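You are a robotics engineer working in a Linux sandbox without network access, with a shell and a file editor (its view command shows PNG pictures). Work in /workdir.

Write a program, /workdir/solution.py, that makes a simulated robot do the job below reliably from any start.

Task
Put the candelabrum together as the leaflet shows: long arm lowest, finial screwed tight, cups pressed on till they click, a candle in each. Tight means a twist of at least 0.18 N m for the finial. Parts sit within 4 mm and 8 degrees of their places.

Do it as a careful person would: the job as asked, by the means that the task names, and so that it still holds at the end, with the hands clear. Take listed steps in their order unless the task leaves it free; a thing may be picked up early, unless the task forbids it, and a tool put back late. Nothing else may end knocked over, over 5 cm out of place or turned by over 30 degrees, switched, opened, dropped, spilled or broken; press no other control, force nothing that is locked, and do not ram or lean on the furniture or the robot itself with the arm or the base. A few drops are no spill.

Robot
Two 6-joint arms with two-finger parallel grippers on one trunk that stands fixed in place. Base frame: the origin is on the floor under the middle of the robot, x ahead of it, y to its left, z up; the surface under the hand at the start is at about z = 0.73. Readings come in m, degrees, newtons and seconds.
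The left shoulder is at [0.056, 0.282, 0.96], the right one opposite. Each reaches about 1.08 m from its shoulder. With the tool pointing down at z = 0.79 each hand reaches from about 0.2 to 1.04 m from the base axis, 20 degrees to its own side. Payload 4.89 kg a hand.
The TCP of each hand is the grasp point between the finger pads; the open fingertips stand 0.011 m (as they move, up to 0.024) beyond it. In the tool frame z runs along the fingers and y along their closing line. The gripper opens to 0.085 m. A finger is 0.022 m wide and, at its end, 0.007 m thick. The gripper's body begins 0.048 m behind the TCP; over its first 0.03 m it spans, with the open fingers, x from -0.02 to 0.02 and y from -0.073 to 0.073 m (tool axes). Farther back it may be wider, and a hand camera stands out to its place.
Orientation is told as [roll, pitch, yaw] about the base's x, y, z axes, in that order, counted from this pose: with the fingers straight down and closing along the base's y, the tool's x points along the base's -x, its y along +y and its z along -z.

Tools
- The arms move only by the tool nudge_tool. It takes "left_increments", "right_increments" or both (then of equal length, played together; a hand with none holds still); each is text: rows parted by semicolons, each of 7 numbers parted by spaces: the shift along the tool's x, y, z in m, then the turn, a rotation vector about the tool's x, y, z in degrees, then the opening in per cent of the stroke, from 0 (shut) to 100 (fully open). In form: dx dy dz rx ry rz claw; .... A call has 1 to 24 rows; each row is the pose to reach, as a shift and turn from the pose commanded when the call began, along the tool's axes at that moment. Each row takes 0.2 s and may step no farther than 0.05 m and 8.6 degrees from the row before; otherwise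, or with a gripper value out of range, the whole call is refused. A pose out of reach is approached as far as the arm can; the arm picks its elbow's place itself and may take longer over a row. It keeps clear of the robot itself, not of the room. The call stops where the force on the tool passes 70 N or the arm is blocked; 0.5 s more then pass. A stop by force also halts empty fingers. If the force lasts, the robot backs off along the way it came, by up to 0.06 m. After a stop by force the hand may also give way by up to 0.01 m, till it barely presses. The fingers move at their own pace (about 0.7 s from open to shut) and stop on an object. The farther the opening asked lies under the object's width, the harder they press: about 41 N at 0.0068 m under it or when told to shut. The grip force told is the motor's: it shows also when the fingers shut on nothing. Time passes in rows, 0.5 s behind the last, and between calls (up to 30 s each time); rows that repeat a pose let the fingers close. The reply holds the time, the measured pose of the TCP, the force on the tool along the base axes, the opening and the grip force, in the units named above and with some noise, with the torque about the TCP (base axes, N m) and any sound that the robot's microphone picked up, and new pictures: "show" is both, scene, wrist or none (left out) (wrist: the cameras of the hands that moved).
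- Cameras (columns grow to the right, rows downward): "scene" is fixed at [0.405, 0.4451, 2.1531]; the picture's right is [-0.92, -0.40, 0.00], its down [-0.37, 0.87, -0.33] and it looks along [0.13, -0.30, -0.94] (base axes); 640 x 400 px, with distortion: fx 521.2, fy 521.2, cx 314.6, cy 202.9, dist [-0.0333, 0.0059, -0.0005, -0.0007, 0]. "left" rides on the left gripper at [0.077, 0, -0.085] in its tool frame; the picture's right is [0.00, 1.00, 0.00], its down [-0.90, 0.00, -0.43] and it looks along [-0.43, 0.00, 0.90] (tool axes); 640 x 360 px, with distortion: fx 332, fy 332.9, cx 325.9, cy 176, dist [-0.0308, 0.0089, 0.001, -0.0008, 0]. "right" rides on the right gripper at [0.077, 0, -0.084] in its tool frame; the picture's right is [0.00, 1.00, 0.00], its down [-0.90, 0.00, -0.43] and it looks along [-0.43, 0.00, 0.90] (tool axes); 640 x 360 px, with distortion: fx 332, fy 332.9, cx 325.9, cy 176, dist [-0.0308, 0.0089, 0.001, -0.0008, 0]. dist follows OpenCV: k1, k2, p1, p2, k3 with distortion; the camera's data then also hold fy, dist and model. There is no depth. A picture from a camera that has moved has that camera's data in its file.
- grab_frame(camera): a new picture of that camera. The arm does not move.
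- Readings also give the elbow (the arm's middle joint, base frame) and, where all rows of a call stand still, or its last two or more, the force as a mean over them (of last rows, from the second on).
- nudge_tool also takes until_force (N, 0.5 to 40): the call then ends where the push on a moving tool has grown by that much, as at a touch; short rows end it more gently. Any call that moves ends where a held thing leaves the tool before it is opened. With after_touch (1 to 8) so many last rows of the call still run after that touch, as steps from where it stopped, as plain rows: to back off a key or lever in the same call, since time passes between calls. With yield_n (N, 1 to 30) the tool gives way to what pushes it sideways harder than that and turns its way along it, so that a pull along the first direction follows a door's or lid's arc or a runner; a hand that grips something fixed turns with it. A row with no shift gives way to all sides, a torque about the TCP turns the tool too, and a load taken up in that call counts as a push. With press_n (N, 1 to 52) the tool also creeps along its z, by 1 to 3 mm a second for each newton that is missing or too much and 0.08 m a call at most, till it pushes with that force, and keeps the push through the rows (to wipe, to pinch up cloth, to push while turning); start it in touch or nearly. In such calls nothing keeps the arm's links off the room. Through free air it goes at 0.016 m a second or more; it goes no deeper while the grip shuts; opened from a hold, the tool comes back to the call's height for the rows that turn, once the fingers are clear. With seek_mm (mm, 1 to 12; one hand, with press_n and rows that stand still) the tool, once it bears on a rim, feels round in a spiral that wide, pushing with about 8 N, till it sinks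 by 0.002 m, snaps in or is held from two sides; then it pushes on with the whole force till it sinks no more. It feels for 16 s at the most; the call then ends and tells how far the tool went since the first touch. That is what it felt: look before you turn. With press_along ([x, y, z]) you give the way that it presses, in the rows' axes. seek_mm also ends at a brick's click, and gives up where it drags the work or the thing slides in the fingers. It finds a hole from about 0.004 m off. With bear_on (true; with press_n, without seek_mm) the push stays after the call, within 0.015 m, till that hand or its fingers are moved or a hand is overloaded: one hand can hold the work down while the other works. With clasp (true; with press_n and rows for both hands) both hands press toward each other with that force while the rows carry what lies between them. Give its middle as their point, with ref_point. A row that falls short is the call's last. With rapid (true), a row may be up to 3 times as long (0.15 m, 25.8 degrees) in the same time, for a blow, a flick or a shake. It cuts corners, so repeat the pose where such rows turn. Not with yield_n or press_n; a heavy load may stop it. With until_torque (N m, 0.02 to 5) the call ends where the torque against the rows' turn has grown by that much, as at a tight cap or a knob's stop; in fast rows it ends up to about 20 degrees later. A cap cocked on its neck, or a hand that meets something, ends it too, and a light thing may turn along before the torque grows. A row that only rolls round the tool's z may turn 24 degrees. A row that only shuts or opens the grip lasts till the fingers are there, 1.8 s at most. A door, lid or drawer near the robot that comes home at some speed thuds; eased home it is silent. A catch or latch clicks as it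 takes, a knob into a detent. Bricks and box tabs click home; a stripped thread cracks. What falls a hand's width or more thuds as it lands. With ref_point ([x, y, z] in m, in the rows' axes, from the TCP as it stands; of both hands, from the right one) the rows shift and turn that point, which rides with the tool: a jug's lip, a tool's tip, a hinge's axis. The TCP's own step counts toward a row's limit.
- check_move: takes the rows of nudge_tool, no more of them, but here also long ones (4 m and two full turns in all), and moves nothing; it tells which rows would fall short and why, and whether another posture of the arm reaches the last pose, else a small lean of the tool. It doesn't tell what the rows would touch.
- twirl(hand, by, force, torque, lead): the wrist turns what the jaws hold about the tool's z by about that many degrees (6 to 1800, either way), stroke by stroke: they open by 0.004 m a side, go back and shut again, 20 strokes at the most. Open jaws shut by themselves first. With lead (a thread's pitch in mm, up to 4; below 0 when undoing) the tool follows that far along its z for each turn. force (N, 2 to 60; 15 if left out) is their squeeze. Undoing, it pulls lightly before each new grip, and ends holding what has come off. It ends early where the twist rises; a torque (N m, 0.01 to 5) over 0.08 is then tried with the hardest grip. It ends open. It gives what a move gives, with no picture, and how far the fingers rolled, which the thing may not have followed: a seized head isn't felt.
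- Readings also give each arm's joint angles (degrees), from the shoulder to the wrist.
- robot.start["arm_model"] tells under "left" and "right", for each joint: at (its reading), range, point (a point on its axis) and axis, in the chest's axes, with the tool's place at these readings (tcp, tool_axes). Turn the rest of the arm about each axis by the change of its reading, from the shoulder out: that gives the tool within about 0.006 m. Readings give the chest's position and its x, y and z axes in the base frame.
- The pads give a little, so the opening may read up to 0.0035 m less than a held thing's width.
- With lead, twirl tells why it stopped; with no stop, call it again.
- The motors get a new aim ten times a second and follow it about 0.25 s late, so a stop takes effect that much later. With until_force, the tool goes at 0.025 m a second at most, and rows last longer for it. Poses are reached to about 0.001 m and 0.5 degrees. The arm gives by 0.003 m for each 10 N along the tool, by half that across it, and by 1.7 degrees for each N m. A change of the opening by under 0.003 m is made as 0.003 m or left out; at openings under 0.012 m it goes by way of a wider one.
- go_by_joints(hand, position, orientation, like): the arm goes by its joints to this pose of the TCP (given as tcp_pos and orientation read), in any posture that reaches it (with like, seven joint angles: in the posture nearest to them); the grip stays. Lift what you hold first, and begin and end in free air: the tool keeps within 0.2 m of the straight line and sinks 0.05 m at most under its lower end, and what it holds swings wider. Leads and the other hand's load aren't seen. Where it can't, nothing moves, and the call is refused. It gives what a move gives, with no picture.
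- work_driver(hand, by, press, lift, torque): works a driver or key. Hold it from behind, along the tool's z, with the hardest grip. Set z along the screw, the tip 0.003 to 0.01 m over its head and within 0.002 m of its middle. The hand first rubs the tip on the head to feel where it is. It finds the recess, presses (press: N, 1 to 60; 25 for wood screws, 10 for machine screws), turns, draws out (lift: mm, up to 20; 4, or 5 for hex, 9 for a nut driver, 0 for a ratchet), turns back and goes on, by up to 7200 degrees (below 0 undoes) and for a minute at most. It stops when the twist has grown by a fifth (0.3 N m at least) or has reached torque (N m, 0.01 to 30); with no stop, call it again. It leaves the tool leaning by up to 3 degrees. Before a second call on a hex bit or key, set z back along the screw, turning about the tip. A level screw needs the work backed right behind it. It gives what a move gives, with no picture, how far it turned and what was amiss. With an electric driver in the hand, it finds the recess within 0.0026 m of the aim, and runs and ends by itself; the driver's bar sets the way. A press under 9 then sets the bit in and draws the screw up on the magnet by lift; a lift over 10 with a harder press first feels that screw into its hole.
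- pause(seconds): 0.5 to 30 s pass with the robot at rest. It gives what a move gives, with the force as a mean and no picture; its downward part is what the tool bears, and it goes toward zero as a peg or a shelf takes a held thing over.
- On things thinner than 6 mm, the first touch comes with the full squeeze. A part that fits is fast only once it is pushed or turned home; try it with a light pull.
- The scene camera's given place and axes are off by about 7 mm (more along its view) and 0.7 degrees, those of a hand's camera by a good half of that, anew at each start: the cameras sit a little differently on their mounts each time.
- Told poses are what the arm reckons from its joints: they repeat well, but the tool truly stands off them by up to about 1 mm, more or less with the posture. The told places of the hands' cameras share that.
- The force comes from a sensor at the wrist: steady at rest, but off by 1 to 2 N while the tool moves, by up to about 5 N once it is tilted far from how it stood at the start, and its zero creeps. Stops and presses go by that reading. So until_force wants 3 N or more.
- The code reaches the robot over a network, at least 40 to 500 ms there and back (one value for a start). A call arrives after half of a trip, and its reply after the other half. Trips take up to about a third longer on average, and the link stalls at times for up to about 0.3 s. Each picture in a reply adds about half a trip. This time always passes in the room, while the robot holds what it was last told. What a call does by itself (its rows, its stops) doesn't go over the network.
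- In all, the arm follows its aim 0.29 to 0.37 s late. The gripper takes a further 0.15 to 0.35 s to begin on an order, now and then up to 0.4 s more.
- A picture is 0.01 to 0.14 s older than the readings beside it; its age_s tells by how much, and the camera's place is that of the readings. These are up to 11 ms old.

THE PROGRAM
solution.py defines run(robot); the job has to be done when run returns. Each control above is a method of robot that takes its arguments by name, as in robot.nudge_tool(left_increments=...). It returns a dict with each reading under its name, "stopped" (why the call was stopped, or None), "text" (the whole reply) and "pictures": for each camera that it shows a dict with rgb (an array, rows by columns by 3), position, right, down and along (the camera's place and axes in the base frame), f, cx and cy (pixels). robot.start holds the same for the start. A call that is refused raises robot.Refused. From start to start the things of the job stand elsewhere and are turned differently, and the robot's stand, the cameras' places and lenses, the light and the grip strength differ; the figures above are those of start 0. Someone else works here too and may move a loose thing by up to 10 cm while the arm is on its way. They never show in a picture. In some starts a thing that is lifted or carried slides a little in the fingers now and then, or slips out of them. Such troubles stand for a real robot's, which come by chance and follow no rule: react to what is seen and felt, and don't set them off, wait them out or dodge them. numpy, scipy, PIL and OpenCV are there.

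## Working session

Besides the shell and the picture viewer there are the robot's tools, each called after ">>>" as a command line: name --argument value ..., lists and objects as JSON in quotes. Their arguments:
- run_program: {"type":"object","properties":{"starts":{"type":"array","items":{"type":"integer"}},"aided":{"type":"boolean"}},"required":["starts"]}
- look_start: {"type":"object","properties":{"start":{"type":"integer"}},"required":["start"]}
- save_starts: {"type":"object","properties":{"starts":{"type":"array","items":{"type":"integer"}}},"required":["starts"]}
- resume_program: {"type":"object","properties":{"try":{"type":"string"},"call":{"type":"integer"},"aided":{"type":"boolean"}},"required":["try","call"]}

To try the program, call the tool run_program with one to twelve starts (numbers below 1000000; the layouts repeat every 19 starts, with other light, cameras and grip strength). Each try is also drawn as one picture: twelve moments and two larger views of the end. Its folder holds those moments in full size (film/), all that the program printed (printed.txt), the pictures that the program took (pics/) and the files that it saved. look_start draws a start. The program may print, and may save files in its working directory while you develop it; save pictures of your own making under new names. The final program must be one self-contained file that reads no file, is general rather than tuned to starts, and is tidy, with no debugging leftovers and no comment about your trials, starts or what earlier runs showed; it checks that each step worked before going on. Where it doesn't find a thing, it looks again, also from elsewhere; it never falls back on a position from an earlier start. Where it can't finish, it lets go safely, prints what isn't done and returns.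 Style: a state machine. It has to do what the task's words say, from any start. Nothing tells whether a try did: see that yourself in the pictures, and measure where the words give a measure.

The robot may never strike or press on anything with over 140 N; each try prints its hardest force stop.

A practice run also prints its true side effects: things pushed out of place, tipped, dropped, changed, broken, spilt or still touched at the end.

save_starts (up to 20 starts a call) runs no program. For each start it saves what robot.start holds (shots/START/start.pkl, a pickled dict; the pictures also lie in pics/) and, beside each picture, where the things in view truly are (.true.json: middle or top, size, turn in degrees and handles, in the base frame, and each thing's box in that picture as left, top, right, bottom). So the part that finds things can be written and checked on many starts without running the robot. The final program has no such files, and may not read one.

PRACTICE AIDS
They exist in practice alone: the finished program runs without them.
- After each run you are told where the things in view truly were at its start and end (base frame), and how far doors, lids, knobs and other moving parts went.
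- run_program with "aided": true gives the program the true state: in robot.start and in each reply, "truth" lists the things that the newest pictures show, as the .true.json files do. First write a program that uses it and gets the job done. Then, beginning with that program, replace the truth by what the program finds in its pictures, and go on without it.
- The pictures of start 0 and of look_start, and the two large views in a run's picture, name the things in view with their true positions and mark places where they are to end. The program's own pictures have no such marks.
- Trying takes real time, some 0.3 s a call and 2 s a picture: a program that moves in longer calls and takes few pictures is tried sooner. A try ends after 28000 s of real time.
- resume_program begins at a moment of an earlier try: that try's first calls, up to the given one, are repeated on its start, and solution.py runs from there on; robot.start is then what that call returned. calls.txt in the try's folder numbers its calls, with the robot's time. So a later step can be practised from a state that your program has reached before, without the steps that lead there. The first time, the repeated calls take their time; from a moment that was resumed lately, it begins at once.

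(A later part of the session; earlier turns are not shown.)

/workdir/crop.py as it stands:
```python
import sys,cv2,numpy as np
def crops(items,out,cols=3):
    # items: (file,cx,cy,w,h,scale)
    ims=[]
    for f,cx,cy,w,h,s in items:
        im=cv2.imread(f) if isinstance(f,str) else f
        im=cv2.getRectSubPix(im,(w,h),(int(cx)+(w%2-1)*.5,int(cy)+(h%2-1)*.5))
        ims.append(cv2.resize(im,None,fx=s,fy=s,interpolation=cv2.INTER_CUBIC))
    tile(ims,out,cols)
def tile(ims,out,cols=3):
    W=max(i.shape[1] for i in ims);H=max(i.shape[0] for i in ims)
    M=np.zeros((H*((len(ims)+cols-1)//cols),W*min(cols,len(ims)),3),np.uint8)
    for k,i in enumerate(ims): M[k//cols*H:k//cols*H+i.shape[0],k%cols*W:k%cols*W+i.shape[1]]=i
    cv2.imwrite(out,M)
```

```bash
cd /workdir && sed -n 1,270p dev/p7_job.py
```

```text
# ---------------------------------------------------------------- the job

class State(enum.Enum):
    SURVEY = "look over the whole table"
    CHOOSE = "decide on the next step"
    APPROACH = "hover over a part and measure it"
    GRASP = "take it and lift it"
    CARRY = "bring it over its goal"
    INSERT = "lower it onto its seat"
    SET_DOWN = "lower it onto the table"
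    SCREW = "screw the finial tight"
    PRESS = "press cups home"
    INSPECT = "look the finished work over"
    RECOVER = "free the hands after a trouble"
    FINISH = "clear the hands and report"


class Job:
    """The state machine. Each state is a method that returns the next state or raises Trouble."""

    MOST_TROUBLES, MOST_REPEATS, MOST_TRANSFERS = 25, 3, 90
    THREAD_PITCH, TWIST_ASKED, TWIST_NEEDED, HARDEST_PRESS = 1.25, 0.29, 0.22, 52

    # Views round the foot: the tool's yaw, its lean toward the robot, where the foot is in the picture, how far off.
    ORBIT = ((0, 0, 0, -0.15, 0.21), (0, 0, 0.5, -0.15, 0.25), (0, 0, -0.5, -0.15, 0.25), (0, 25, 0, 0, 0.26),
             (-80, 0, 0.35, -0.1, 0.23), (-80, 20, -0.35, -0.1, 0.24), (-150, 0, 0, -0.1, 0.22),
             (80, 0, -0.35, -0.1, 0.23), (80, 20, 0.35, -0.1, 0.24), (150, 0, 0, -0.1, 0.22))
    ROUND_TRIP = ((0, 15, 0, -0.05, 0.34), (-70, 10, 0, 0, 0.33), (70, 10, 0, 0, 0.33))

    def __init__(self, robot):
        self.link = Link(robot)
        self.hands = [Hand(self.link, side) for side in ("left", "right")]
        self.room = Room()
        self.work = self.room.candelabrum
        self.transfer = None
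        self.surveys = self.transfers = 0
        self.troubles = []
        self.up_to_date = False

    def run(self):
        state = State.SURVEY
        while state is not State.FINISH:
            try:
                state = getattr(self, state.name.lower())()
            except Exception as trouble:
                print(f"Trouble in the step '{state.value}': {trouble}.")
                self.troubles.append((state, str(trouble), len(self.work.parts)))
                hopeless = (len(self.troubles) > self.MOST_TROUBLES
                            or self.troubles.count(self.troubles[-1]) > self.MOST_REPEATS)
                state = State.FINISH if hopeless else State.RECOVER
        self.finish()

    # ---- moving and looking

    def planner(self, without=None):
        return Planner(self.room, self.hands, without)

    def travel(self, hand, goal, planner=None):
        """Takes a hand to a pose by a clear route. Returns False, unmoved, where there is none."""
        route = hand.reaches(goal) and (planner or self.planner()).route(hand, goal)
        for pose in route or ():
            if norm(hand.aim.step_to(pose)) > 1e-4:
                hand.move(pose)
        return bool(route)

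    def bring(self, hand, goal, planner=None):
        if not self.travel(hand, goal, planner):
            raise Trouble(f"there is no clear way for the {hand.side} hand")

    def make_way_for(self, hand):
        for other in self.hands:
            if other is not hand and norm(other.aim.p - other.home.p) > 0.02:
                self.bring(other, other.home)

    def views_from(self, hand, poses):
        self.make_way_for(hand)
        hand.open_to(FULL_OPENING)
        return [hand.look() for pose in poses if self.travel(hand, pose)]

    def overview(self, hand):
        """Pictures of this hand's half of the table; from other places in each survey."""
        dx, dy, yaw = ((0, 0, 0), (-0.04, 0.06, -25), (0.02, -0.08, 20))[self.surveys % 3]
        return self.views_from(hand, [Pose(tool_axes(hand.sign * yaw), [x + dx, hand.sign * (y + dy), 1.04])
                                      for row, y in enumerate((0.5, 0.28, 0.06))
                                      for x in (0.44, 0.61, 0.78)[::(-1) ** row]])

    def views_round(self, hand, centre, stations):
        bearing, poses = hand.bearing(centre), []
        for yaw, lean, u, v, distance in stations:
            R = turn(toward(bearing - 90), lean) @ tool_axes(bearing + yaw)
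            camera = Pose(R) @ CAMERA_IN_TOOL
            poses.append(Pose(R, centre - distance * unit(camera.R @ [u, v, 1]) - camera.p))
        return self.views_from(hand, [pose for pose in poses if pose.p[2] > self.room.table + 0.155])

    def find_foot(self, views):
        foot = TopView(views, Room.CENTRE, Room.HALF_SIZE).foot(self.room.table)
        if not foot:
            raise Trouble("the foot is not in sight")
        fit([foot], clearest(views, foot, 5), (10, 10, 0, 0, 0, 0), (8, 4, 2))
        return foot

    def measure_bare_foot(self, guess):
        """Looks at the foot from all sides. This also tells how each camera sits on its mount."""
        self.work.foot.part = guess
        places, headings = [], []
        for hand in self.hands:
            views = self.views_round(hand, guess.pose([0, 0, 0.05]), self.ORBIT)
            if len(views) < 4:
                raise Trouble("the foot cannot be seen from enough sides")
            foot = Thing(FOOT, guess.pose)
            fit([foot], views, (15, 15, 5, 0, 0, 0), (20, 14, 10, 7, 5, 3, 2), camera=hand.camera)
            hand.camera.calibrated = True
            for view in views:
                view.mask_fingers()
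            foot.pose = Pose(turn(EZ, shank_heading(foot, views)), foot.pose.p)
            fit([foot], views, (2, 2, 2, 0, 0, 0), (1.5, 1, 1, 0.7), camera=hand.camera)
            if min(agreement([foot], [view]) for view in views) < 0.35:
                raise Trouble("the pictures of the foot do not agree")
            places.append(foot.pose.p)
            headings.append(heading(foot.pose.x))
        if norm(places[0] - places[1]) > 5 * MM:
            raise Trouble("the foot has moved")
        yaw = 90 + wrap(headings[0] + wrap(headings[1] - headings[0], 90) / 2 - 90, 90)
        self.work.foot.part = Thing(FOOT, Pose(turn(EZ, yaw), np.mean(places, axis=0)))
        self.room.table = self.work.foot.part.pose.p[2]

    def find_work(self, guess, views):
        """Finds where the candelabrum, as far as it is built, now stands and how it is turned."""
        work, views = self.work, clearest(views, guess, 6)
        before = work.foot.part.pose
        moves = [Pose(turn(EZ, yaw) @ before.R, guess.pose.p) @ before.inverse() for yaw in range(-88, 90, 4)]
        scores = [agreement([Thing(part.kind, move @ part.pose) for part in work.parts[1:3]], views[:3])
                  for move in moves]
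        work.displace(moves[int(np.argmax(scores))])
        if work.follow(views, self.room.table) < SEEN:
            raise Trouble("the candelabrum is not as it was built")

    def review_seats(self):
        """Looks the candelabrum over and notes which seats hold their parts. Returns whether all was as thought."""
        centre = self.work.foot.part.pose([0, 0, 0.13])
        views = [view for hand in self.hands for view in self.views_round(hand, centre, self.ROUND_TRIP)]
        if not views or self.work.follow(views, self.room.table) < SEEN:
            raise Trouble("the candelabrum is not where it stood")
        as_thought = True
        for seat in self.work.seats:
            if seat.carrier.part:
                score = self.work.shows(seat, views)
                if seat.part and score < 0.3:
                    print(f"A {seat.kind.name} is not on its seat.")
                    self.work.unmount(seat)
                    as_thought = False
                elif not seat.part and score > 0.55:
                    self.work.mount(seat)
                    as_thought = False
        return as_thought

    def follow_work(self, views, focus):
        if self.work.follow(views, self.room.table, focus) < 0.35:
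            raise Trouble("the candelabrum is not where it stood")

    # ---- states

    def survey(self):
        room = self.room
        views = [view for hand in self.hands[::-1] for view in self.overview(hand)]
        self.surveys += 1
        guess = self.find_foot(views)
        if self.work.arms[0].part:
            self.find_work(guess, views)
            self.review_seats()
        else:
            self.measure_bare_foot(guess)
        for view in views:
            view.mask_fingers()
        top = TopView(views, Room.CENTRE, Room.HALF_SIZE)
        room.chart(top)
        leaflet = leaflet_points(views, room.table)
        room.leaflet = room.leaflet if leaflet is None else leaflet
        room.loose = detect(top, room.table, room.on_table, self.work.parts, self.work.missing)
        room.props = room.props or [Thing(PROPS[thing.kind], thing.pose) for thing in room.loose
                                    if thing.kind in PROPS and thing.upright]
        room.note_clutter()
        self.up_to_date = True
        return State.CHOOSE

    def choose(self):
        if not self.up_to_date:
            return State.SURVEY
        for stage in self.work.stages:
            empty = [seat for seat in stage if not seat.part]
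            if empty:
                self.transfer = self.plan_for(max(empty, key=lambda seat: seat.pose.p[0]))
                self.transfers += 1
                return State.APPROACH if self.transfers <= self.MOST_TRANSFERS else State.FINISH
            if not all(seat.fast for seat in stage):
                return State.SCREW if stage[0].kind is FINIAL else State.PRESS
        return State.INSPECT

    def plan_for(self, seat):
        """The next transfer toward filling a seat. A part that hems in the wanted one is moved first."""
        def access(thing):
            planner = self.planner(thing)
            return min(map(cost_of, filter(None, (planner.grip(hand, thing) for hand in self.hands))), default=99)

        things = [thing for thing in self.room.loose if thing.kind is seat.kind]
        if not things:
            raise Trouble(f"no {seat.kind.name} is in sight")
        direct = [self.planner(thing).transfer(thing, seat) for thing in things if thing.upright]
        if any(direct):
            return min(filter(None, direct), key=cost_of)
        for cost, thing in sorted(((access(thing), thing) for thing in things), key=operator.itemgetter(0)):
            in_the_way = [other for other in self.room.loose if not other.upright and other is not thing
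                          and norm(other.middle - thing.middle) < 0.08 and cost > 6 and access(other) < cost]
            for mover in (*in_the_way, thing):
                transfer = self.planner(mover).staging(mover, seat if mover is thing else None)
                if transfer:
                    return transfer
        raise Trouble(f"no {seat.kind.name} can be got at")

    def approach(self):
        room, (_, hand, thing, pick, opening, _) = self.room, self.transfer
        self.make_way_for(hand)
        hover, before = pick.raised(HOVER), thing.pose
        if hand.opening != opening:
            hand.open_to(opening)
        asides = [hover.shifted(side * 0.05 * hover.y + rise * EZ) for rise in (0.045, 0) for side in (1, -1)]
        planner = self.planner()
        asides = [pose for pose in asides if hand.reaches(pose) and planner.gap(hand, pose, opening) > 0.02]
        views = [hand.look() for pose in asides[:1] if self.travel(hand, pose)]
        self.bring(hand, hover)
        views.append(hand.look())
        centre = thing.middle
        room.loose.remove(thing)
        known = [*self.work.parts, *room.loose]
        found = detect(TopView(views, centre, (0.1 + thing.kind.radius,) * 2), room.table,
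                       lambda point: norm(flat(point - centre)) < 0.04, known, self.work.missing, [thing])
        found = [other for other in found if agreement([other], views[-1:], known) > 0.4]
        if not found:
            raise Trouble(f"the {thing.kind.name} is not where it was")
        seen = min(found, key=lambda other: norm(other.middle - centre))
        room.loose.append(seen)
        room.ground(seen, views)
        if seen.kind.round:
            seen.pose = Pose(shortest_turn(before.z, seen.pose.z) @ before.R, seen.pose.p)
        pick = seen.pose @ before.inverse() @ pick
        step = hover.step_to(pick.raised(HOVER))
        if (seen.kind is not thing.kind or norm(step[:3]) > 0.012 or norm(step[3:]) > 0.15
                or self.planner(seen).crowding(hand, pick, opening, seen.kind.width, 0.2 * MM) == math.inf):
            return State.CHOOSE
        self.transfer = self.transfer._replace(thing=seen, pick=pick)
        return State.GRASP

    def close_on(self, hand, tool, kind):
        """Lowers the open fingers round a part and shuts them."""
        hand.settle(tool.raised(HOVER - 0.01))
        if hand.go(tool, 0.005, until_force=6):
            if hand.pose.p[2] > tool.p[2] + 3 * MM:
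                raise Trouble(f"the fingers met something on their way down to the {kind.name}")
            tool = hand.pose.raised(MM)
        hand.settle(tool)
        hand.open_to(kind.squeeze)
        if not hand.grips(kind):
            raise Trouble(f"the fingers shut to {hand.width / MM:.0f} mm, which is not the {kind.name}'s width")

    def let_go(self, hand, slack=RELEASE_SLACK):
        hand.load = None
        hand.go(hand.pose, 0.01)
        hand.open_to(hand.width + slack)
```

```bash
cd /workdir && sed -n 271,520p dev/p7_job.py; cat vt.py; ls; ls runs 2>/dev/null | tail -30
```

```text
        hand.move(hand.aim.raised(HOVER), 0.012)

    def grasp(self):
        _, hand, thing, pick, _, _ = self.transfer
        self.close_on(hand, pick, thing.kind)
        self.room.loose.remove(thing)
        hand.take(thing)
        hand.look()
        hand.move(pick.raised(0.025), 0.005, until_force=20)
        hand.move(pick.raised(HOVER), 0.02)
        return State.CARRY

    def carry(self):
        hand, goal = self.transfer.hand, self.transfer.goal
        hand.look()
        place = self.planner().place(hand, hand.load, goal)
        if not place:
            raise Trouble(f"the {hand.load.kind.name} cannot be put there as it now lies in the fingers")
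        self.bring(hand, place.tool.raised(HOVER))
        return State.INSERT if isinstance(goal, Seat) else State.SET_DOWN

    def insert(self):
        hand, seat = self.transfer.hand, self.transfer.goal
        depth = seat.entry - seat.play

        def aligned(views, twist=0):
            self.follow_work(views, seat.pose([0, 0, seat.entry]))
            goal = seat.pose.raised(seat.play)
            spin = heading(goal.R.T @ hand.aim.R @ hand.load.pose.x)
            spin = spin if seat.kind.round else 180 * round(spin / 180) + twist
            return goal @ Pose(turn(EZ, spin)) @ hand.load.pose.inverse()

        def height():
            return hand.carried.pose.p[2] - seat.pose.p[2] - seat.play

        for twist in (0, 4, -4):
            views = [hand.look(self.work.parts)]
            tool = aligned(views, twist)
            if norm(hand.aim.step_to(tool)[3:]) > 0.2:
                return State.CARRY
            hand.settle(tool.raised(depth + 0.012))
            views.append(hand.look(self.work.parts))
            tool = aligned(views, twist)
            hand.settle(tool.raised(depth + 0.005))
            hand.go(tool.raised(-0.005), 0.002, until_force=4)
            allowed = min(0.42 * depth, 0.005)
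            if height() > allowed:
                hand.go(tool.raised(-0.005), 0.002, until_force=9)
            if height() > allowed:
                hand.feel_in()
            if abs(height()) < allowed:
                self.work.mount(seat)
                self.let_go(hand)
                self.check_seated(hand, seat)
                return State.CHOOSE
            hand.move(hand.aim.raised(depth + 0.01), 0.005)
            hand.move(tool.raised(HOVER))
        raise Trouble(f"the {seat.kind.name} does not go onto its seat")

    def set_down(self):
        hand, spot = self.transfer.hand, self.transfer.goal
        view = hand.look()
        probes = view.project(spot.point + lattice(*[np.linspace(-0.03, 0.03, 9)] * 2, [0]))
        if (view.likeness("table", probes)[view.shows(probes)] < 0.3).sum() > 10:
            raise Trouble("the place to set the part down is not free")
        place = self.planner().place(hand, hand.load, spot)
        if not place or norm(hand.aim.step_to(place.tool)[3:]) > 0.3:
            return State.CARRY
        hand.settle(place.tool.raised(0.015))
        hand.go(place.tool.raised(-0.008), 0.002, until_force=4)
        thing = hand.carried
        if thing.bottom > self.room.table + 0.007:
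            hand.move(place.tool.raised(HOVER), 0.01)
            raise Trouble(f"the {thing.kind.name} met something above the table")
        if spot.heading is None:
            thing.pose = Pose(turn(EZ, heading(thing.pose.x)), flat(thing.pose.p) + EZ * self.room.table)
        self.room.loose.append(thing)
        self.let_go(hand)
        return State.CHOOSE

    def handiest(self, seat, hands, choose):
        """The hand, and its pose, that does best by this choice of a pose at a seated part."""
        choices = [(choice, hand) for hand in hands if (choice := choose(hand))]
        if not choices:
            raise Trouble(f"the {seat.kind.name} is out of reach on its seat")
        choice, hand = min(choices, key=lambda pair: pair[0].cost)
        return hand, choice.tool

    def check_seated(self, hand, seat):
        views = [hand.look()]
        self.follow_work(views, seat.pose.p)
        if self.work.shows(seat, views) < 0.3:
            raise Trouble(f"the {seat.kind.name} does not show on its seat")

    def hover_over(self, hand, seat, tool, opening, planner=None):
        """Brings a hand over this pose at a seated part. Returns the pose as the picture from there corrects it."""
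        on_part = seat.part.pose.inverse() @ tool
        hand.open_to(opening)
        self.bring(hand, tool.raised(HOVER), planner)
        self.check_seated(hand, seat)
        return seat.part.pose @ on_part

    def take_hold(self, seat, leans=LEANS):
        """Grips a seated part. Returns the hand, its pose and the force on it before the grip."""
        planner = self.planner(seat.part)
        hand, tool = self.handiest(seat, self.hands, lambda hand: planner.grip(hand, seat.part, leans))
        self.make_way_for(hand)
        tool = self.hover_over(hand, seat, tool, seat.kind.width + SLACK)
        unloaded = hand.rest()
        self.close_on(hand, tool, seat.kind)
        return hand, tool, unloaded

    def screw(self):
        seat = self.work.finial
        hand, tool, _ = self.take_hold(seat, leans=(0,))
        for _ in range(7):
            reply = self.link.call("twirl", hand=hand.side, by=720, lead=self.THREAD_PITCH, torque=self.TWIST_ASKED / 2)
            hand.aim, hand.opening = hand.pose, hand.width
            sunk = min(reply["fingers rolled"] / 360 * self.THREAD_PITCH * MM, seat.part.pose.p[2] - seat.pose.p[2])
            seat.part.pose, tool = seat.part.pose.raised(-sunk), tool.raised(-sunk)
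            hand.settle(tool)
            if reply["stopped"] and hand.tighten(self.TWIST_ASKED) > self.TWIST_NEEDED:
                break
        else:
            raise Trouble("the finial does not come tight")
        self.let_go(hand)
        seat.part.pose = seat.pose
        self.check_seated(hand, seat)
        seat.fast = True
        return State.CHOOSE

    def touch_rim(self, seat, hands, busy):
        """Sets the fingertips of one of the hands on a cup's rim, clear of the busy ones.

        Returns the hand and the force on it before the touch."""
        planners = self.planner(seat.part), self.planner()
        for planner, other in itertools.product(planners, busy):
            planner.avoid(other.pose)
        place = seat.part.pose(EZ * (CUP.hull[:, 2].max() + fingertip(RIM_OPENING)))
        tools = [Pose(tool_axes(yaw), place) for yaw in range(0, 360, 15)]
        hand, tool = self.handiest(seat, hands, lambda hand: planners[0].best(hand, tools, RIM_OPENING, RIM_OPENING))
        if not busy:
            self.make_way_for(hand)
        tool = self.hover_over(hand, seat, tool, RIM_OPENING, planners[1])
        hand.settle(tool.raised(0.008))
        unloaded = hand.rest()
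        if not hand.go(tool.raised(-0.007), 0.002, until_force=3) or abs(hand.pose.p[2] - tool.p[2]) > 4.5 * MM:
            raise Trouble("the fingers do not meet the cup's rim")
        return hand, unloaded

    def press(self):
        """The cups of the long arm lie outside the foot, so they are pressed together lest it tip."""
        seat = next(seat for seat in self.work.cups if not seat.fast)
        if seat.carrier.kind is LONG_ARM:
            seats = sorted(self.work.cups[:2], key=lambda seat: -seat.pose.p[1])
            candidates = [[hand] for hand in self.hands]
        else:
            seats, candidates = [seat], [self.hands]
        unloaded = {}
        for seat, hands in zip(seats, candidates):
            unloaded.update([self.touch_rim(seat, hands, unloaded)])
        pushes = {hand: hand.rest() - force for hand, force in unloaded.items()}
        rims = {hand: hand.pose.p for hand in pushes}
        clicks = sum(seat.fast for seat in seats)
        while clicks < len(seats) and min(push[2] for push in pushes.values()) < self.HARDEST_PRESS:
            hand = min(pushes, key=lambda hand: pushes[hand][2])
            clicks += hand.bear_down(pushes[hand])
            pushes[hand] = hand.reading("mean force") - unloaded[hand]
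            if norm(hand.pose.p - rims[hand]) > 5 * MM or norm(hand.aim.p - rims[hand]) > 0.04:
                break
        for share, hand in itertools.product((0.3, 0.4, 0.5, 1), pushes):
            hand.play([hand.aim.shifted(share * (hand.pose.p - hand.aim.p))])
        for hand in pushes:
            self.let_go(hand)
        for hand, other in itertools.combinations(pushes, 2):
            planner = self.planner()
            planner.avoid(other.pose)
            self.bring(hand, hand.home, planner)
        for seat in seats:
            seat.fast = seat.fast or clicks >= len(seats) or self.sits_fast(seat)
            if seat.fast:
                seat.part.pose = seat.pose
        if not all(seat.fast for seat in seats):
            raise Trouble("a cup did not click home")
        return State.CHOOSE

    def sits_fast(self, seat):
        hand, _, unloaded = self.take_hold(seat)
        fast = hand.resists_pull(unloaded)
        self.let_go(hand)
        return fast

    def inspect(self):
        if self.review_seats():
            return State.FINISH
        raise Trouble("the candelabrum is not complete")

    def recover(self):
        self.up_to_date = False
        for hand in self.hands:
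            hand.aim = hand.aim if norm(hand.aim.p - hand.pose.p) < 0.05 else hand.pose
            if hand.load and not hand.grips(hand.load.kind):
                hand.load = None
            if not hand.load and hand.aim.p[2] < 1.03:
                hand.withdraw()
        for hand in self.hands:
            if hand.load:
                spots = [Spot(point, angle) for angle in (None, *range(0, 360, 90))
                         for point in np.roll(self.room.spots(hand.carried)[:8], -len(self.troubles), axis=0)]
                planner = self.planner()
                spot = next((spot for spot in spots if planner.place(hand, hand.load, spot)), None)
                if not spot:
                    raise Trouble(f"there is no place to put the {hand.load.kind.name} down")
                self.transfer = Transfer(0, hand, None, None, None, spot)
                return State.CARRY
        return State.SURVEY

    def finish(self):
        for hand in self.hands:
            try:
                if hand.load:
                    hand.go(hand.aim.raised(self.room.table - hand.carried.bottom), 0.004, until_force=4)
                    hand.load = None
                if hand.aim.p[2] < 1.03:
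                    hand.withdraw()
                self.bring(hand, hand.home)
            except Trouble as trouble:
                print(f"The {hand.side} hand stays where it is: {trouble}.")
        undone = collections.Counter(f"{seat.kind.name} {'not made fast' if seat.part else 'not put on'}"
                                     for seat in self.work.seats if not (seat.part and seat.fast))
        if undone:
            print("Not done: " + "; ".join(f"{count} x {what}" for what, count in undone.items()) + ".")
        else:
            print("The candelabrum is together.")


def run(robot):
    Job(robot).run()
# offline helpers
import pickle,glob,os,sys,json,time
for f in sorted(glob.glob('/workdir/dev/p[1-7]_*.py')): exec(compile(open(f).read(),f,'exec'))
from crop import tile
np.set_printoptions(precision=3,suppress=True,linewidth=200)
STARTS=[int(f.split('start')[1].split('/')[0]) for f in sorted(glob.glob('/workdir/runs/01[45]_*/data.pkl'))]
def load(start):
    data,truth=pickle.load(open(glob.glob(f'/workdir/runs/01[45]_start{start}/data.pkl')[0],'rb'))
    cams={s:Camera() for s in('left','right')}; V=[]
    for tag,side,p,R,pos,w in data:
        v=View(p,cams[side],Pose(R,pos),w); v.tag=tag; v.side=side; V.append(v)
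    return V,cams,truth
def rpy(r,p,y): return Rotation.from_euler('xyz',[r,p,y],degrees=True).as_matrix()@POINTING_DOWN
def snap(run,tag,hand,cam=None):
    p,truth,last=pickle.load(open(glob.glob(f'/workdir/runs/{run:03d}_*/snap_{tag}.pkl')[0],'rb'))
    v=View(p,cam or Camera(),Pose(rpy(*last[hand+'_orientation']),last[hand+'_tcp_pos']),min(.085,last[hand+'_grip_width'])); v.side=hand; v.truth=truth
    return v
def bgr(v): return np.ascontiguousarray(np.clip(v.rgb,0,255).astype(np.uint8)[...,::-1])
def grey(m): return cv2.cvtColor((np.clip(m,0,1)*255).astype(np.uint8),cv2.COLOR_GRAY2BGR)
def overlay(v,things,size=450,pad=15,whole=False):
    cs=[Contour(s,t.pose,v,[(o,u.pose) for u in things for o in u.kind.pieces if o is not s]) for t in things for s in t.kind.pieces]
    P=np.vstack([c.pixels for c in cs]+[np.zeros((0,2))])
    if len(P)==0: whole=True
    if whole: lo,hi=np.zeros(2,int),np.array(v.size)
    else: lo=np.maximum(P.min(0)-pad,0).astype(int); hi=np.minimum(P.max(0)+pad,v.size).astype(int)
    scale=size/max(hi-lo)
    im=cv2.resize(bgr(v)[lo[1]:hi[1],lo[0]:hi[0]],None,fx=scale,fy=scale,interpolation=cv2.INTER_CUBIC)
    for c in cs:
        for p,o in zip(c.pixels,c.outline):
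            q=((p-lo+0.5)*scale-0.5)*16
            cv2.circle(im,(int(q[0]),int(q[1])),14,(0,255,0) if o else (255,255,0),-1,cv2.LINE_AA,4)
    return im
NAMES={'candelabrum foot':'foot','candle cup':'cup','dinner candle':'candle'}
def loadcal(s):
    res=pickle.load(open('/workdir/mounts.pkl','rb')); V,cams,truth=load(s)
    for side in cams:
        R,p,fp=res[s,side]; cams[side].mount=Pose(R,p); cams[side].calibrated=True
    for v in V: v.mask_fingers()
    f=[t for t in truth if t['name']=='candelabrum foot'][0]
    return V,cams,truth,Thing(FOOT,Pose(turn(EZ,f['yaw']),(res[s,'left'][2]+res[s,'right'][2])/2))
def versus(t,truth):
    c=[u for u in truth if NAMES.get(u['name'],u['name'])==t.kind.name]
    u=min(c,key=lambda u:norm(t.middle-u['centre'])); e=(t.middle-u['centre'])*1000
    if norm(e)>15: return None,'FALSE at %s tilt %.0f'%(t.middle,t.tilt)
    if 'arm' in t.kind.name: dy=wrap(heading(t.pose.x)-u['yaw'],180)
    else: dy=wrap(heading(t.pose.z)+90-u['yaw']) if u['tilt']>20 else 0
    return u,'err %s yaw %.0f tilt %.0f/%d'%(e.round(1),dy,t.tilt,u['tilt'])
LOOSE_KINDS=(LONG_ARM, SHORT_ARM, PAN, CUP, FINIAL, CANDLE); STOCK=Candelabrum().missing
KINDS={k.name:k for k in (FOOT,*LOOSE_KINDS)}
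def records(run):
    out=[]
    for name in sorted(glob.glob(f'/workdir/runs/{run}*/views*.pkl')):
        f=open(name,'rb')
        while True:
            try: out.append(pickle.load(f))
            except Exception: break
    return out
def thing_of(r): return r and Thing(KINDS[r[0]],Pose(r[1],r[2]))
def view_of(r):
    c=Camera(); c.mount=Pose(*r['mount']); c.calibrated=True
    p=dict(r['pic']); p['rgb']=cv2.imdecode(p['rgb'],1)
    v=View(p,c,Pose(*r['tool']),r['width']); v.truth=r['truth']; v.parts=[thing_of(t) for t in r['parts']]; v.loose=[thing_of(t) for t in r['loose']]
    v.load=thing_of(r['load']); v.before=thing_of(r['before']); v.n=r['n']; v.side=r['side']; v.table=r['table']
    return v
__pycache__
a1.py
a2.py
a3.py
a4.py
a5.py
a6.py
build.sh
cal4.pkl
crop.py
dev
ed.py
ev_det.py
ev_held.py
ev_held2.py
mont.py
mounts.pkl
old
out.sh
pics
run_held.sh
runs
shots
solution.py
st_load.py
start0
sum_held.py
t1.py
t10.py
t11.py
t12.py
t13.py
t14.py
t2.py
t3.py
t4.py
t5.py
t6.py
t7.py
t8.py
t9.py
v
vt.py
015_start114
016_start100
016_start112
017_start3
018_start3
019_start200
019_start201
019_start202
019_start203
019_start204
019_start205
019_start206
019_start207
019_start208
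019_start209
019_start210
019_start211
020_start200
021_start212
021_start213
021_start214
021_start215
021_start219
021_start220
021_start222
021_start223
021_start224
021_start225
021_start229
021_start230
```

```bash
cd /workdir && for s in 220 223 225 229 230 215; do echo "=== $s"; grep -E "PLAN|TROUBLE" runs/021_start$s/log.txt | tail -12 | cut -c1-170; done; cat ed.py; cat t14.py
```

```text
=== 220
!! TROUBLE #815 v144 APPROACH there is no clear way for the right hand
PLAN cup tilt 75 left cost 18.5 [756.8 -123.2 760.6] yaw -51 lean -24 -> ('[620.0 0.0 729.7]', None)
PLAN cup tilt 0 left cost 1.4 [620.1 0.3 769.3] yaw -30 lean 0 -> seat [768.7 99.3 835.4]
!! TROUBLE #978 v178 CHOOSE no cup is in sight
PLAN cup tilt 79 right cost 28.1 [880.2 -141.2 760.7] yaw -84 lean 12 -> ('[640.0 -80.0 729.7]', 210)
PLAN cup tilt 90 right cost 31.8 [880.5 -137.7 760.3] yaw -76 lean 0 -> ('[640.0 -80.0 729.7]', 210)
PLAN cup tilt 90 right cost 13.0 [622.8 -89.7 757.3] yaw 30 lean -36 -> ('[640.0 -80.0 729.7]', None)
PLAN cup tilt 0 right cost 1.3 [640.1 -80.1 769.3] yaw 15 lean 0 -> seat [741.1 -22.3 859.4]
!! TROUBLE #1251 v222 PRESS the cup is out of reach on its seat
!! TROUBLE #1339 v246 PRESS the cup is out of reach on its seat
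!! TROUBLE #1419 v268 PRESS the cup is out of reach on its seat
!! TROUBLE #1504 v292 PRESS the cup is out of reach on its seat
=== 223
PLAN long arm tilt 16 left cost 13.1 [917.1 134.5 763.0] yaw -74 lean -31 -> seat [767.6 -107.2 799.8]
!! TROUBLE #170 v41 INSERT the candelabrum is not where it stood
!! TROUBLE #170 v41 RECOVER there is no place to put the long arm down
!! TROUBLE #170 v41 RECOVER there is no place to put the long arm down
!! TROUBLE #170 v41 RECOVER there is no place to put the long arm down
!! TROUBLE #170 v41 RECOVER there is no place to put the long arm down
=== 225
PLAN cup tilt 3 left cost 3.5 [690.6 -196.6 778.8] yaw -60 lean -15 -> seat [844.6 -7.7 836.4]
PLAN cup tilt 90 right cost 13.8 [628.6 -153.1 766.2] yaw 71 lean -36 -> ('[620.0 0.0 730.6]', None)
PLAN cup tilt 0 left cost 1.4 [619.8 0.0 770.2] yaw -30 lean 0 -> seat [826.2 116.5 860.9]
PLAN cup tilt 89 right cost 21.5 [800.3 -180.4 764.6] yaw 157 lean 0 -> ('[640.0 -380.0 730.6]', 180)
PLAN cup tilt 90 right cost 12.8 [620.3 -379.8 758.7] yaw 0 lean -36 -> ('[640.0 -460.0 730.6]', None)
PLAN cup tilt 0 right cost 1.3 [639.8 -459.9 770.2] yaw -15 lean 0 -> seat [723.5 26.9 861.1]
PLAN cup tilt 91 right cost 18.5 [889.7 -95.8 759.7] yaw 107 lean -24 -> ('[620.0 0.0 730.6]', None)
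PLAN cup tilt 0 left cost 1.3 [619.2 1.9 770.2] yaw -30 lean 0 -> seat [705.7 149.8 836.5]
!! TROUBLE #916 v149 PRESS the cup is out of reach on its seat
!! TROUBLE #1016 v174 PRESS the cup is out of reach on its seat
!! TROUBLE #1115 v197 PRESS the cup is out of reach on its seat
!! TROUBLE #1218 v222 PRESS the cup is out of reach on its seat
=== 229
PLAN short arm tilt 10 left cost 3.9 [558.9 383.0 761.7] yaw 95 lean 10 -> seat [572.0 -86.6 814.8]
PLAN finial tilt 89 right cost 15.5 [482.1 -213.4 761.8] yaw 133 lean 58 -> ('[440.0 -140.0 730.1]', None)
PLAN finial tilt 0 right cost 1.2 [440.2 -139.7 757.7] yaw 15 lean 0 -> seat [570.4 -86.8 828.1]
PLAN drip pan tilt 1 left cost 1.2 [484.8 133.7 763.9] yaw -45 lean 1 -> seat [636.0 -104.7 859.0]
PLAN drip pan tilt 1 left cost 1.1 [482.0 199.8 763.8] yaw -45 lean 1 -> seat [598.1 14.5 834.0]
PLAN drip pan tilt 2 right cost 1.2 [479.1 266.3 764.0] yaw 60 lean 2 -> seat [542.5 -188.0 834.1]
!! TROUBLE #487 v84 CARRY the drip pan slipped out of the right hand
PLAN drip pan tilt 2 left cost 1.1 [476.1 331.3 763.2] yaw 30 lean -2 -> seat [543.1 -187.7 834.3]
!! TROUBLE #621 v115 CHOOSE no drip pan can be got at
!! TROUBLE #706 v137 CHOOSE no drip pan can be got at
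!! TROUBLE #791 v161 CHOOSE no drip pan can be got at
!! TROUBLE #876 v185 CHOOSE no drip pan can be got at
=== 230
PLAN drip pan tilt 3 left cost 1.3 [526.0 242.1 763.4] yaw -45 lean -0 -> seat [611.8 -150.4 834.1]
PLAN drip pan tilt 2 left cost 1.0 [519.4 307.8 763.7] yaw 30 lean 2 -> seat [586.0 58.3 833.7]
PLAN drip pan tilt 4 left cost 3.7 [536.2 110.9 764.3] yaw 0 lean -9 -> seat [531.3 -54.9 858.6]
PLAN cup tilt 0 right cost 1.1 [560.0 -540.0 770.1] yaw -30 lean 0 -> seat [666.2 -37.6 860.3]
PLAN cup tilt 89 left cost 13.2 [431.2 -214.8 754.2] yaw -129 lean 58 -> ('[520.0 -160.0 730.5]', None)
!! TROUBLE #638 v108 GRASP the left hand did not arrive: it fell short
PLAN cup tilt 90 left cost 13.1 [431.6 -214.7 754.0] yaw -129 lean 58 -> ('[480.0 20.0 730.5]', None)
!! TROUBLE #746 v134 GRASP the left hand did not arrive: it fell short
PLAN cup tilt 89 left cost 13.2 [431.3 -214.7 754.1] yaw -129 lean 58 -> ('[520.0 -160.0 730.5]', None)
!! TROUBLE #850 v158 GRASP the left hand did not arrive: it fell short
PLAN cup tilt 89 left cost 13.2 [431.3 -214.8 754.2] yaw -129 lean 58 -> ('[520.0 -160.0 730.5]', None)
!! TROUBLE #958 v184 GRASP the left hand did not arrive: it fell short
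=== 215
PLAN long arm tilt 1 left cost 5.8 [757.3 192.4 763.0] yaw 79 lean 0 -> seat [660.2 -38.6 799.8]
!! TROUBLE #227 v48 INSERT the long arm does not go onto its seat
!! TROUBLE #227 v48 RECOVER there is no place to put the long arm down
!! TROUBLE #227 v48 RECOVER there is no place to put the long arm down
!! TROUBLE #227 v48 RECOVER there is no place to put the long arm down
!! TROUBLE #227 v48 RECOVER there is no place to put the long arm down
def edit(p,*pairs):
    s=open(p).read()
    for a,b in pairs:
        assert s.count(a)==1,(p,a,s.count(a))
        s=s.replace(a,b)
    open(p,'w').write(s)
def between(p,a,b):
    s=open(p).read(); i=s.index(a); return s[i:s.index(b,i)] if b else s[i:]
from vt import *
class FL: readings={'chest position':[0,0,.96],**{s+'_orientation':[0,0,0] for s in('left','right')},'left_tcp_pos':[.42,.55,1.08],'right_tcp_pos':[.42,-.55,1.08],'left_grip_width':.085,'right_grip_width':.085}
def desc(tool): return '%s yaw %.0f lean %.0f'%(tool.p,heading(tool.y)-90,math.degrees(math.asin(tool.x[2])))
def world(s):
    f=f'/tmp/world{s}.pkl'; room=Room()
    if not os.path.exists(f):
        V,cams,truth,foot=loadcal(s); sv=[v for v in V if v.tag=='survey']
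        foot.pose=Pose(turn(EZ,90+wrap(heading(foot.pose.x)-90,90)),foot.pose.p)
        top=TopView(sv,room.CENTRE,room.HALF_SIZE); room.chart(top)
        found=detect(top,.73,room.on_table,[foot],STOCK)
        print(s,[(t.kind.name,round(t.score,2),versus(t,truth)[1]) for t in found if not versus(t,truth)[0] or t.score<.55],len(found))
        pickle.dump((room.maps,leaflet_points(sv,.73),(foot.pose.R,foot.pose.p),[(t.kind.name,t.pose.R,t.pose.p,t.score) for t in found]),open(f,'wb'))
    room.maps,room.leaflet,fp,L=pickle.load(open(f,'rb')); K={k.name:k for k in LOOSE_KINDS}
    room.candelabrum.foot.part=Thing(FOOT,Pose(*fp)); room.loose=[Thing(K[n],Pose(R,p),sc) for n,R,p,sc in L]
    room.props=[Thing(PROPS[t.kind],t.pose) for t in room.loose if t.kind in PROPS]
    return room
if __name__=='__main__':
  verbose='-v' in sys.argv
  for s in map(int,[a for a in sys.argv[1:] if a!='-v']):
    room=world(s); hands=[Hand(FL,x) for x in('left','right')]; C=room.candelabrum; T0=time.time(); line=[]
    for stage in C.stages:
        for seat in sorted(stage,key=lambda s:-s.pose.p[0]):
            while not seat.part:
                t0=time.time(); things=sorted([t for t in room.loose if t.kind is seat.kind],key=lambda t:(not t.upright,-t.score))
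                tr=min(filter(None,(Planner(room,hands,t).transfer(t,seat) for t in things if t.upright)),key=cost_of,default=None) or next(filter(None,(Planner(room,hands,t).staging(t,seat) for t in things)),None)
                if not tr: print('NO PLAN',seat.kind.name,[(t.middle,t.tilt) for t in things]); C.mount(seat); break
                thing=tr.thing; P=Planner(room,hands,thing); spot=tr.goal if tr.goal is not seat else None
                h=tr.hand; load=Thing(thing.kind,tr.pick.inverse()@thing.pose)
                place=P.place(h,load,tr.goal)
                h.load=None; FL.readings[h.side+'_grip_width']=tr.opening; r1=Planner(room,hands).route(h,tr.pick.raised(HOVER))
                h.aim=tr.pick.raised(HOVER); h.load=load; FL.readings[h.side+'_grip_width']=thing.kind.width; r2=P.route(h,place.tool.raised(HOVER)); h.aim=place.tool.raised(HOVER)
                if verbose and (spot or tr.cost>4): print(seat.kind.name,'tilt %.0f'%thing.tilt,h.side,'cost %.1f'%tr.cost,desc(tr.pick),'->',spot and spot.heading,desc(place.tool),'%.1fs'%(time.time()-t0))
                line.append('%s%s%s:%.0f%s'%(seat.kind.name[:2],h.side[0].upper(),'' if not spot else 'lu'[spot.heading is None],tr.cost,'' if r1 and r2 else ' NOROUTE%d%d'%(not r1,not r2)))
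                if spot:
                    thing.pose=place.tool@load.pose
                    if spot.heading is None: thing.pose=Pose(p=spot.point)
                else: room.loose.remove(thing); C.mount(seat)
    print(s,'%.0fs'%(time.time()-T0),' '.join(line))
```

```bash
cd /workdir && ls runs/021_start229 runs/021_start229/film; cat runs/021_start229/printed.txt | tail -20; cat crop.py; cat out.sh
```

```text
runs/021_start229:
calls.txt
film
film.png
log.txt
pics
printed.txt
solution.py
views0.pkl
views1.pkl
views2.pkl

runs/021_start229/film:
00_0s.png
01_48s.png
02_86s.png
03_144s.png
04_214s.png
05_331s.png
06_456s.png
07_766s.png
08_897s.png
09_1107s.png
10_1306s.png
11_1545s.png
Trouble in the step 'bring it over its goal': the drip pan slipped out of the right hand.
Trouble in the step 'decide on the next step': no drip pan can be got at.
Trouble in the step 'decide on the next step': no drip pan can be got at.
Trouble in the step 'decide on the next step': no drip pan can be got at.
Trouble in the step 'decide on the next step': no drip pan can be got at.
Not done: 1 x drip pan not put on; 4 x cup not put on; 4 x candle not put on.
import sys,cv2,numpy as np
def crops(items,out,cols=3):
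    # items: (file,cx,cy,w,h,scale)
    ims=[]
    for f,cx,cy,w,h,s in items:
        im=cv2.imread(f) if isinstance(f,str) else f
        im=cv2.getRectSubPix(im,(w,h),(int(cx)+(w%2-1)*.5,int(cy)+(h%2-1)*.5))
        ims.append(cv2.resize(im,None,fx=s,fy=s,interpolation=cv2.INTER_CUBIC))
    tile(ims,out,cols)
def tile(ims,out,cols=3):
    W=max(i.shape[1] for i in ims);H=max(i.shape[0] for i in ims)
    M=np.zeros((H*((len(ims)+cols-1)//cols),W*min(cols,len(ims)),3),np.uint8)
    for k,i in enumerate(ims): M[k//cols*H:k//cols*H+i.shape[0],k%cols*W:k%cols*W+i.shape[1]]=i
    cv2.imwrite(out,M)
#!/bin/bash
d=$(ls -d /workdir/runs/* | tail -${1:-1} | head -1); echo $d; cat $d/printed.txt
```

View /workdir/runs/021_start229/film.png

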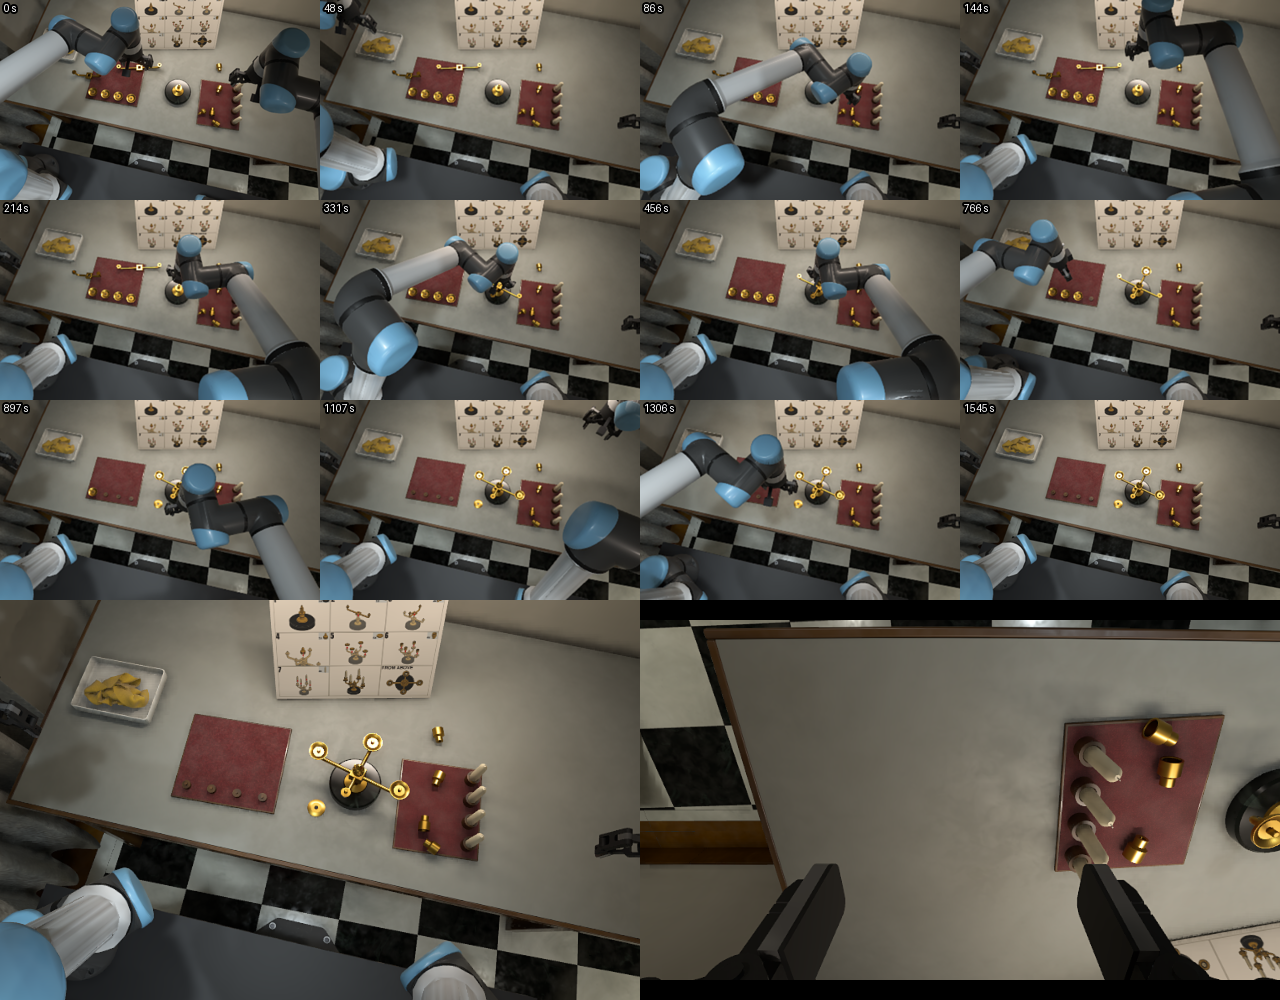

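```bash
cd /workdir && grep -n -B14 -A22 "TROUBLE #487" runs/021_start229/log.txt | cut -c1-260; sed -n 478,492p runs/021_start229/calls.txt | cut -c1-200
```

```text
87-   v77 load same 0.96 score 0.87 moved [0.0 0.0 0.0] 0.0 deg err [0.7 0.5 0.0] tilt 0/0
88-   v77 follow 0.70 moved [-0.1 0.1 0.0] err [0.5 0.3 -0.0] tilt 0/0 yaw 0.7  yaw -0.1 0 yaw 0.5
89-   v78 load same 0.96 score 0.87 moved [0.0 0.0 0.0] 0.0 deg err [0.9 -0.3 -0.6] tilt 0/0
90-   v78 follow 0.71 moved [0.1 0.0 -0.3] err [0.6 0.3 -0.3] tilt 0/0 yaw 0.8  yaw -0.1 0 yaw 0.7
91-   touch above goal 5.3 lat [0.4 -0.3] [-1.1, 0.0, 0.7]
92-   v79 follow 0.73 moved [-0.2 -0.1 0.4] err [0.4 0.3 0.1] tilt 0/0 yaw 0.5  yaw -0.4 0 yaw 0.5
93-   shows drip pan on 0.80 err [0.3 -0.5 0.6] tilt 0/0
94-PLAN drip pan tilt 2 right cost 1.2 [479.1 266.3 764.0] yaw 60 lean 2 -> seat [542.5 -188.0 834.1]
95-APPROACH #456 t=813 cpu=36
96-   v81 seen drip pan 0.86 [479.0 266.3 751.6] tilt 0 err [0.9 1.4 1.8] tilt 6/0 -> err [1.0 1.3 0.6] tilt 0/0
97-   v82 load same 0.00 score 0.69 moved [-0.3 -0.4 -0.0] 0.2 deg err [0.7 1.2 -0.4] tilt 0/0
98-CARRY #483 t=855 cpu=37
99-   v83 load same 0.76 score 0.69 moved [0.0 0.0 0.0] 0.0 deg err [0.5 0.8 0.5] tilt 0/0
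100-   >> #487 nudge_tool ['heard: thud', 'stopped in row 9 (right hand): the held thing left the tool; the commanded pose is now the measured one']
101:!! TROUBLE #487 v84 CARRY the drip pan slipped out of the right hand
102-RECOVER #487 t=860 cpu=37
103-SURVEY #490 t=865 cpu=37
104-   v101 follow 0.74 moved [-0.3 -0.2 0.6]   
105-   v107 follow 0.72 moved [-0.1 -0.1 -0.4]   
106-   shows long arm on 0.75 
107-   shows short arm on 0.68 
108-   shows finial on 0.75 
109-   shows drip pan EMPTY 0.21 
110-   shows drip pan on 0.81 
111-   shows drip pan on 0.78 
112-   shows drip pan EMPTY 0.28 
113-   shows cup EMPTY 0.11 
114-   shows cup EMPTY 0.24 
115-   shows cup EMPTY 0.15 
116-   shows cup EMPTY 0.14 
117-   found [('cup', 0.88, 88), ('drip pan', 0.83, 2), ('cup', 0.79, 89), ('cup', 0.79, 90), ('drip pan', 0.78, 173), ('cup', 0.74, 91), ('candle', 0.73, 1), ('candle', 0.71, 1), ('candle', 0.71, 0), ('candle', 0.69, 0)] table 0.7301 [570.7 -86.3 730.3]
118-PLAN drip pan tilt 2 left cost 1.1 [476.1 331.3 763.2] yaw 30 lean -2 -> seat [543.1 -187.7 834.3]
119-APPROACH #575 t=987 cpu=48
120-   v109 seen drip pan 0.85 [476.3 331.3 751.6] tilt 0  -> 
121-   v110 load same 0.00 score 0.84 moved [-0.3 -0.4 0.4] 0.3 deg 
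122-CARRY #597 t=1026 cpu=49
123-   v111 load same 0.94 score 0.84 moved [0.0 0.0 0.0] 0.0 deg 
478 848.3 s nudge_tool
479 849.9 s nudge_tool
480 851.1 s pause
481 851.2 s grab_frame
482 853.4 s nudge_tool
483 854.8 s nudge_tool
484 856.0 s pause
485 856.2 s grab_frame
486 857.7 s nudge_tool
487 860.0 s nudge_tool
488 861.0 s nudge_tool
489 862.3 s nudge_tool
490 864.7 s nudge_tool
491 866.2 s nudge_tool
492 867.4 s nudge_tool
```

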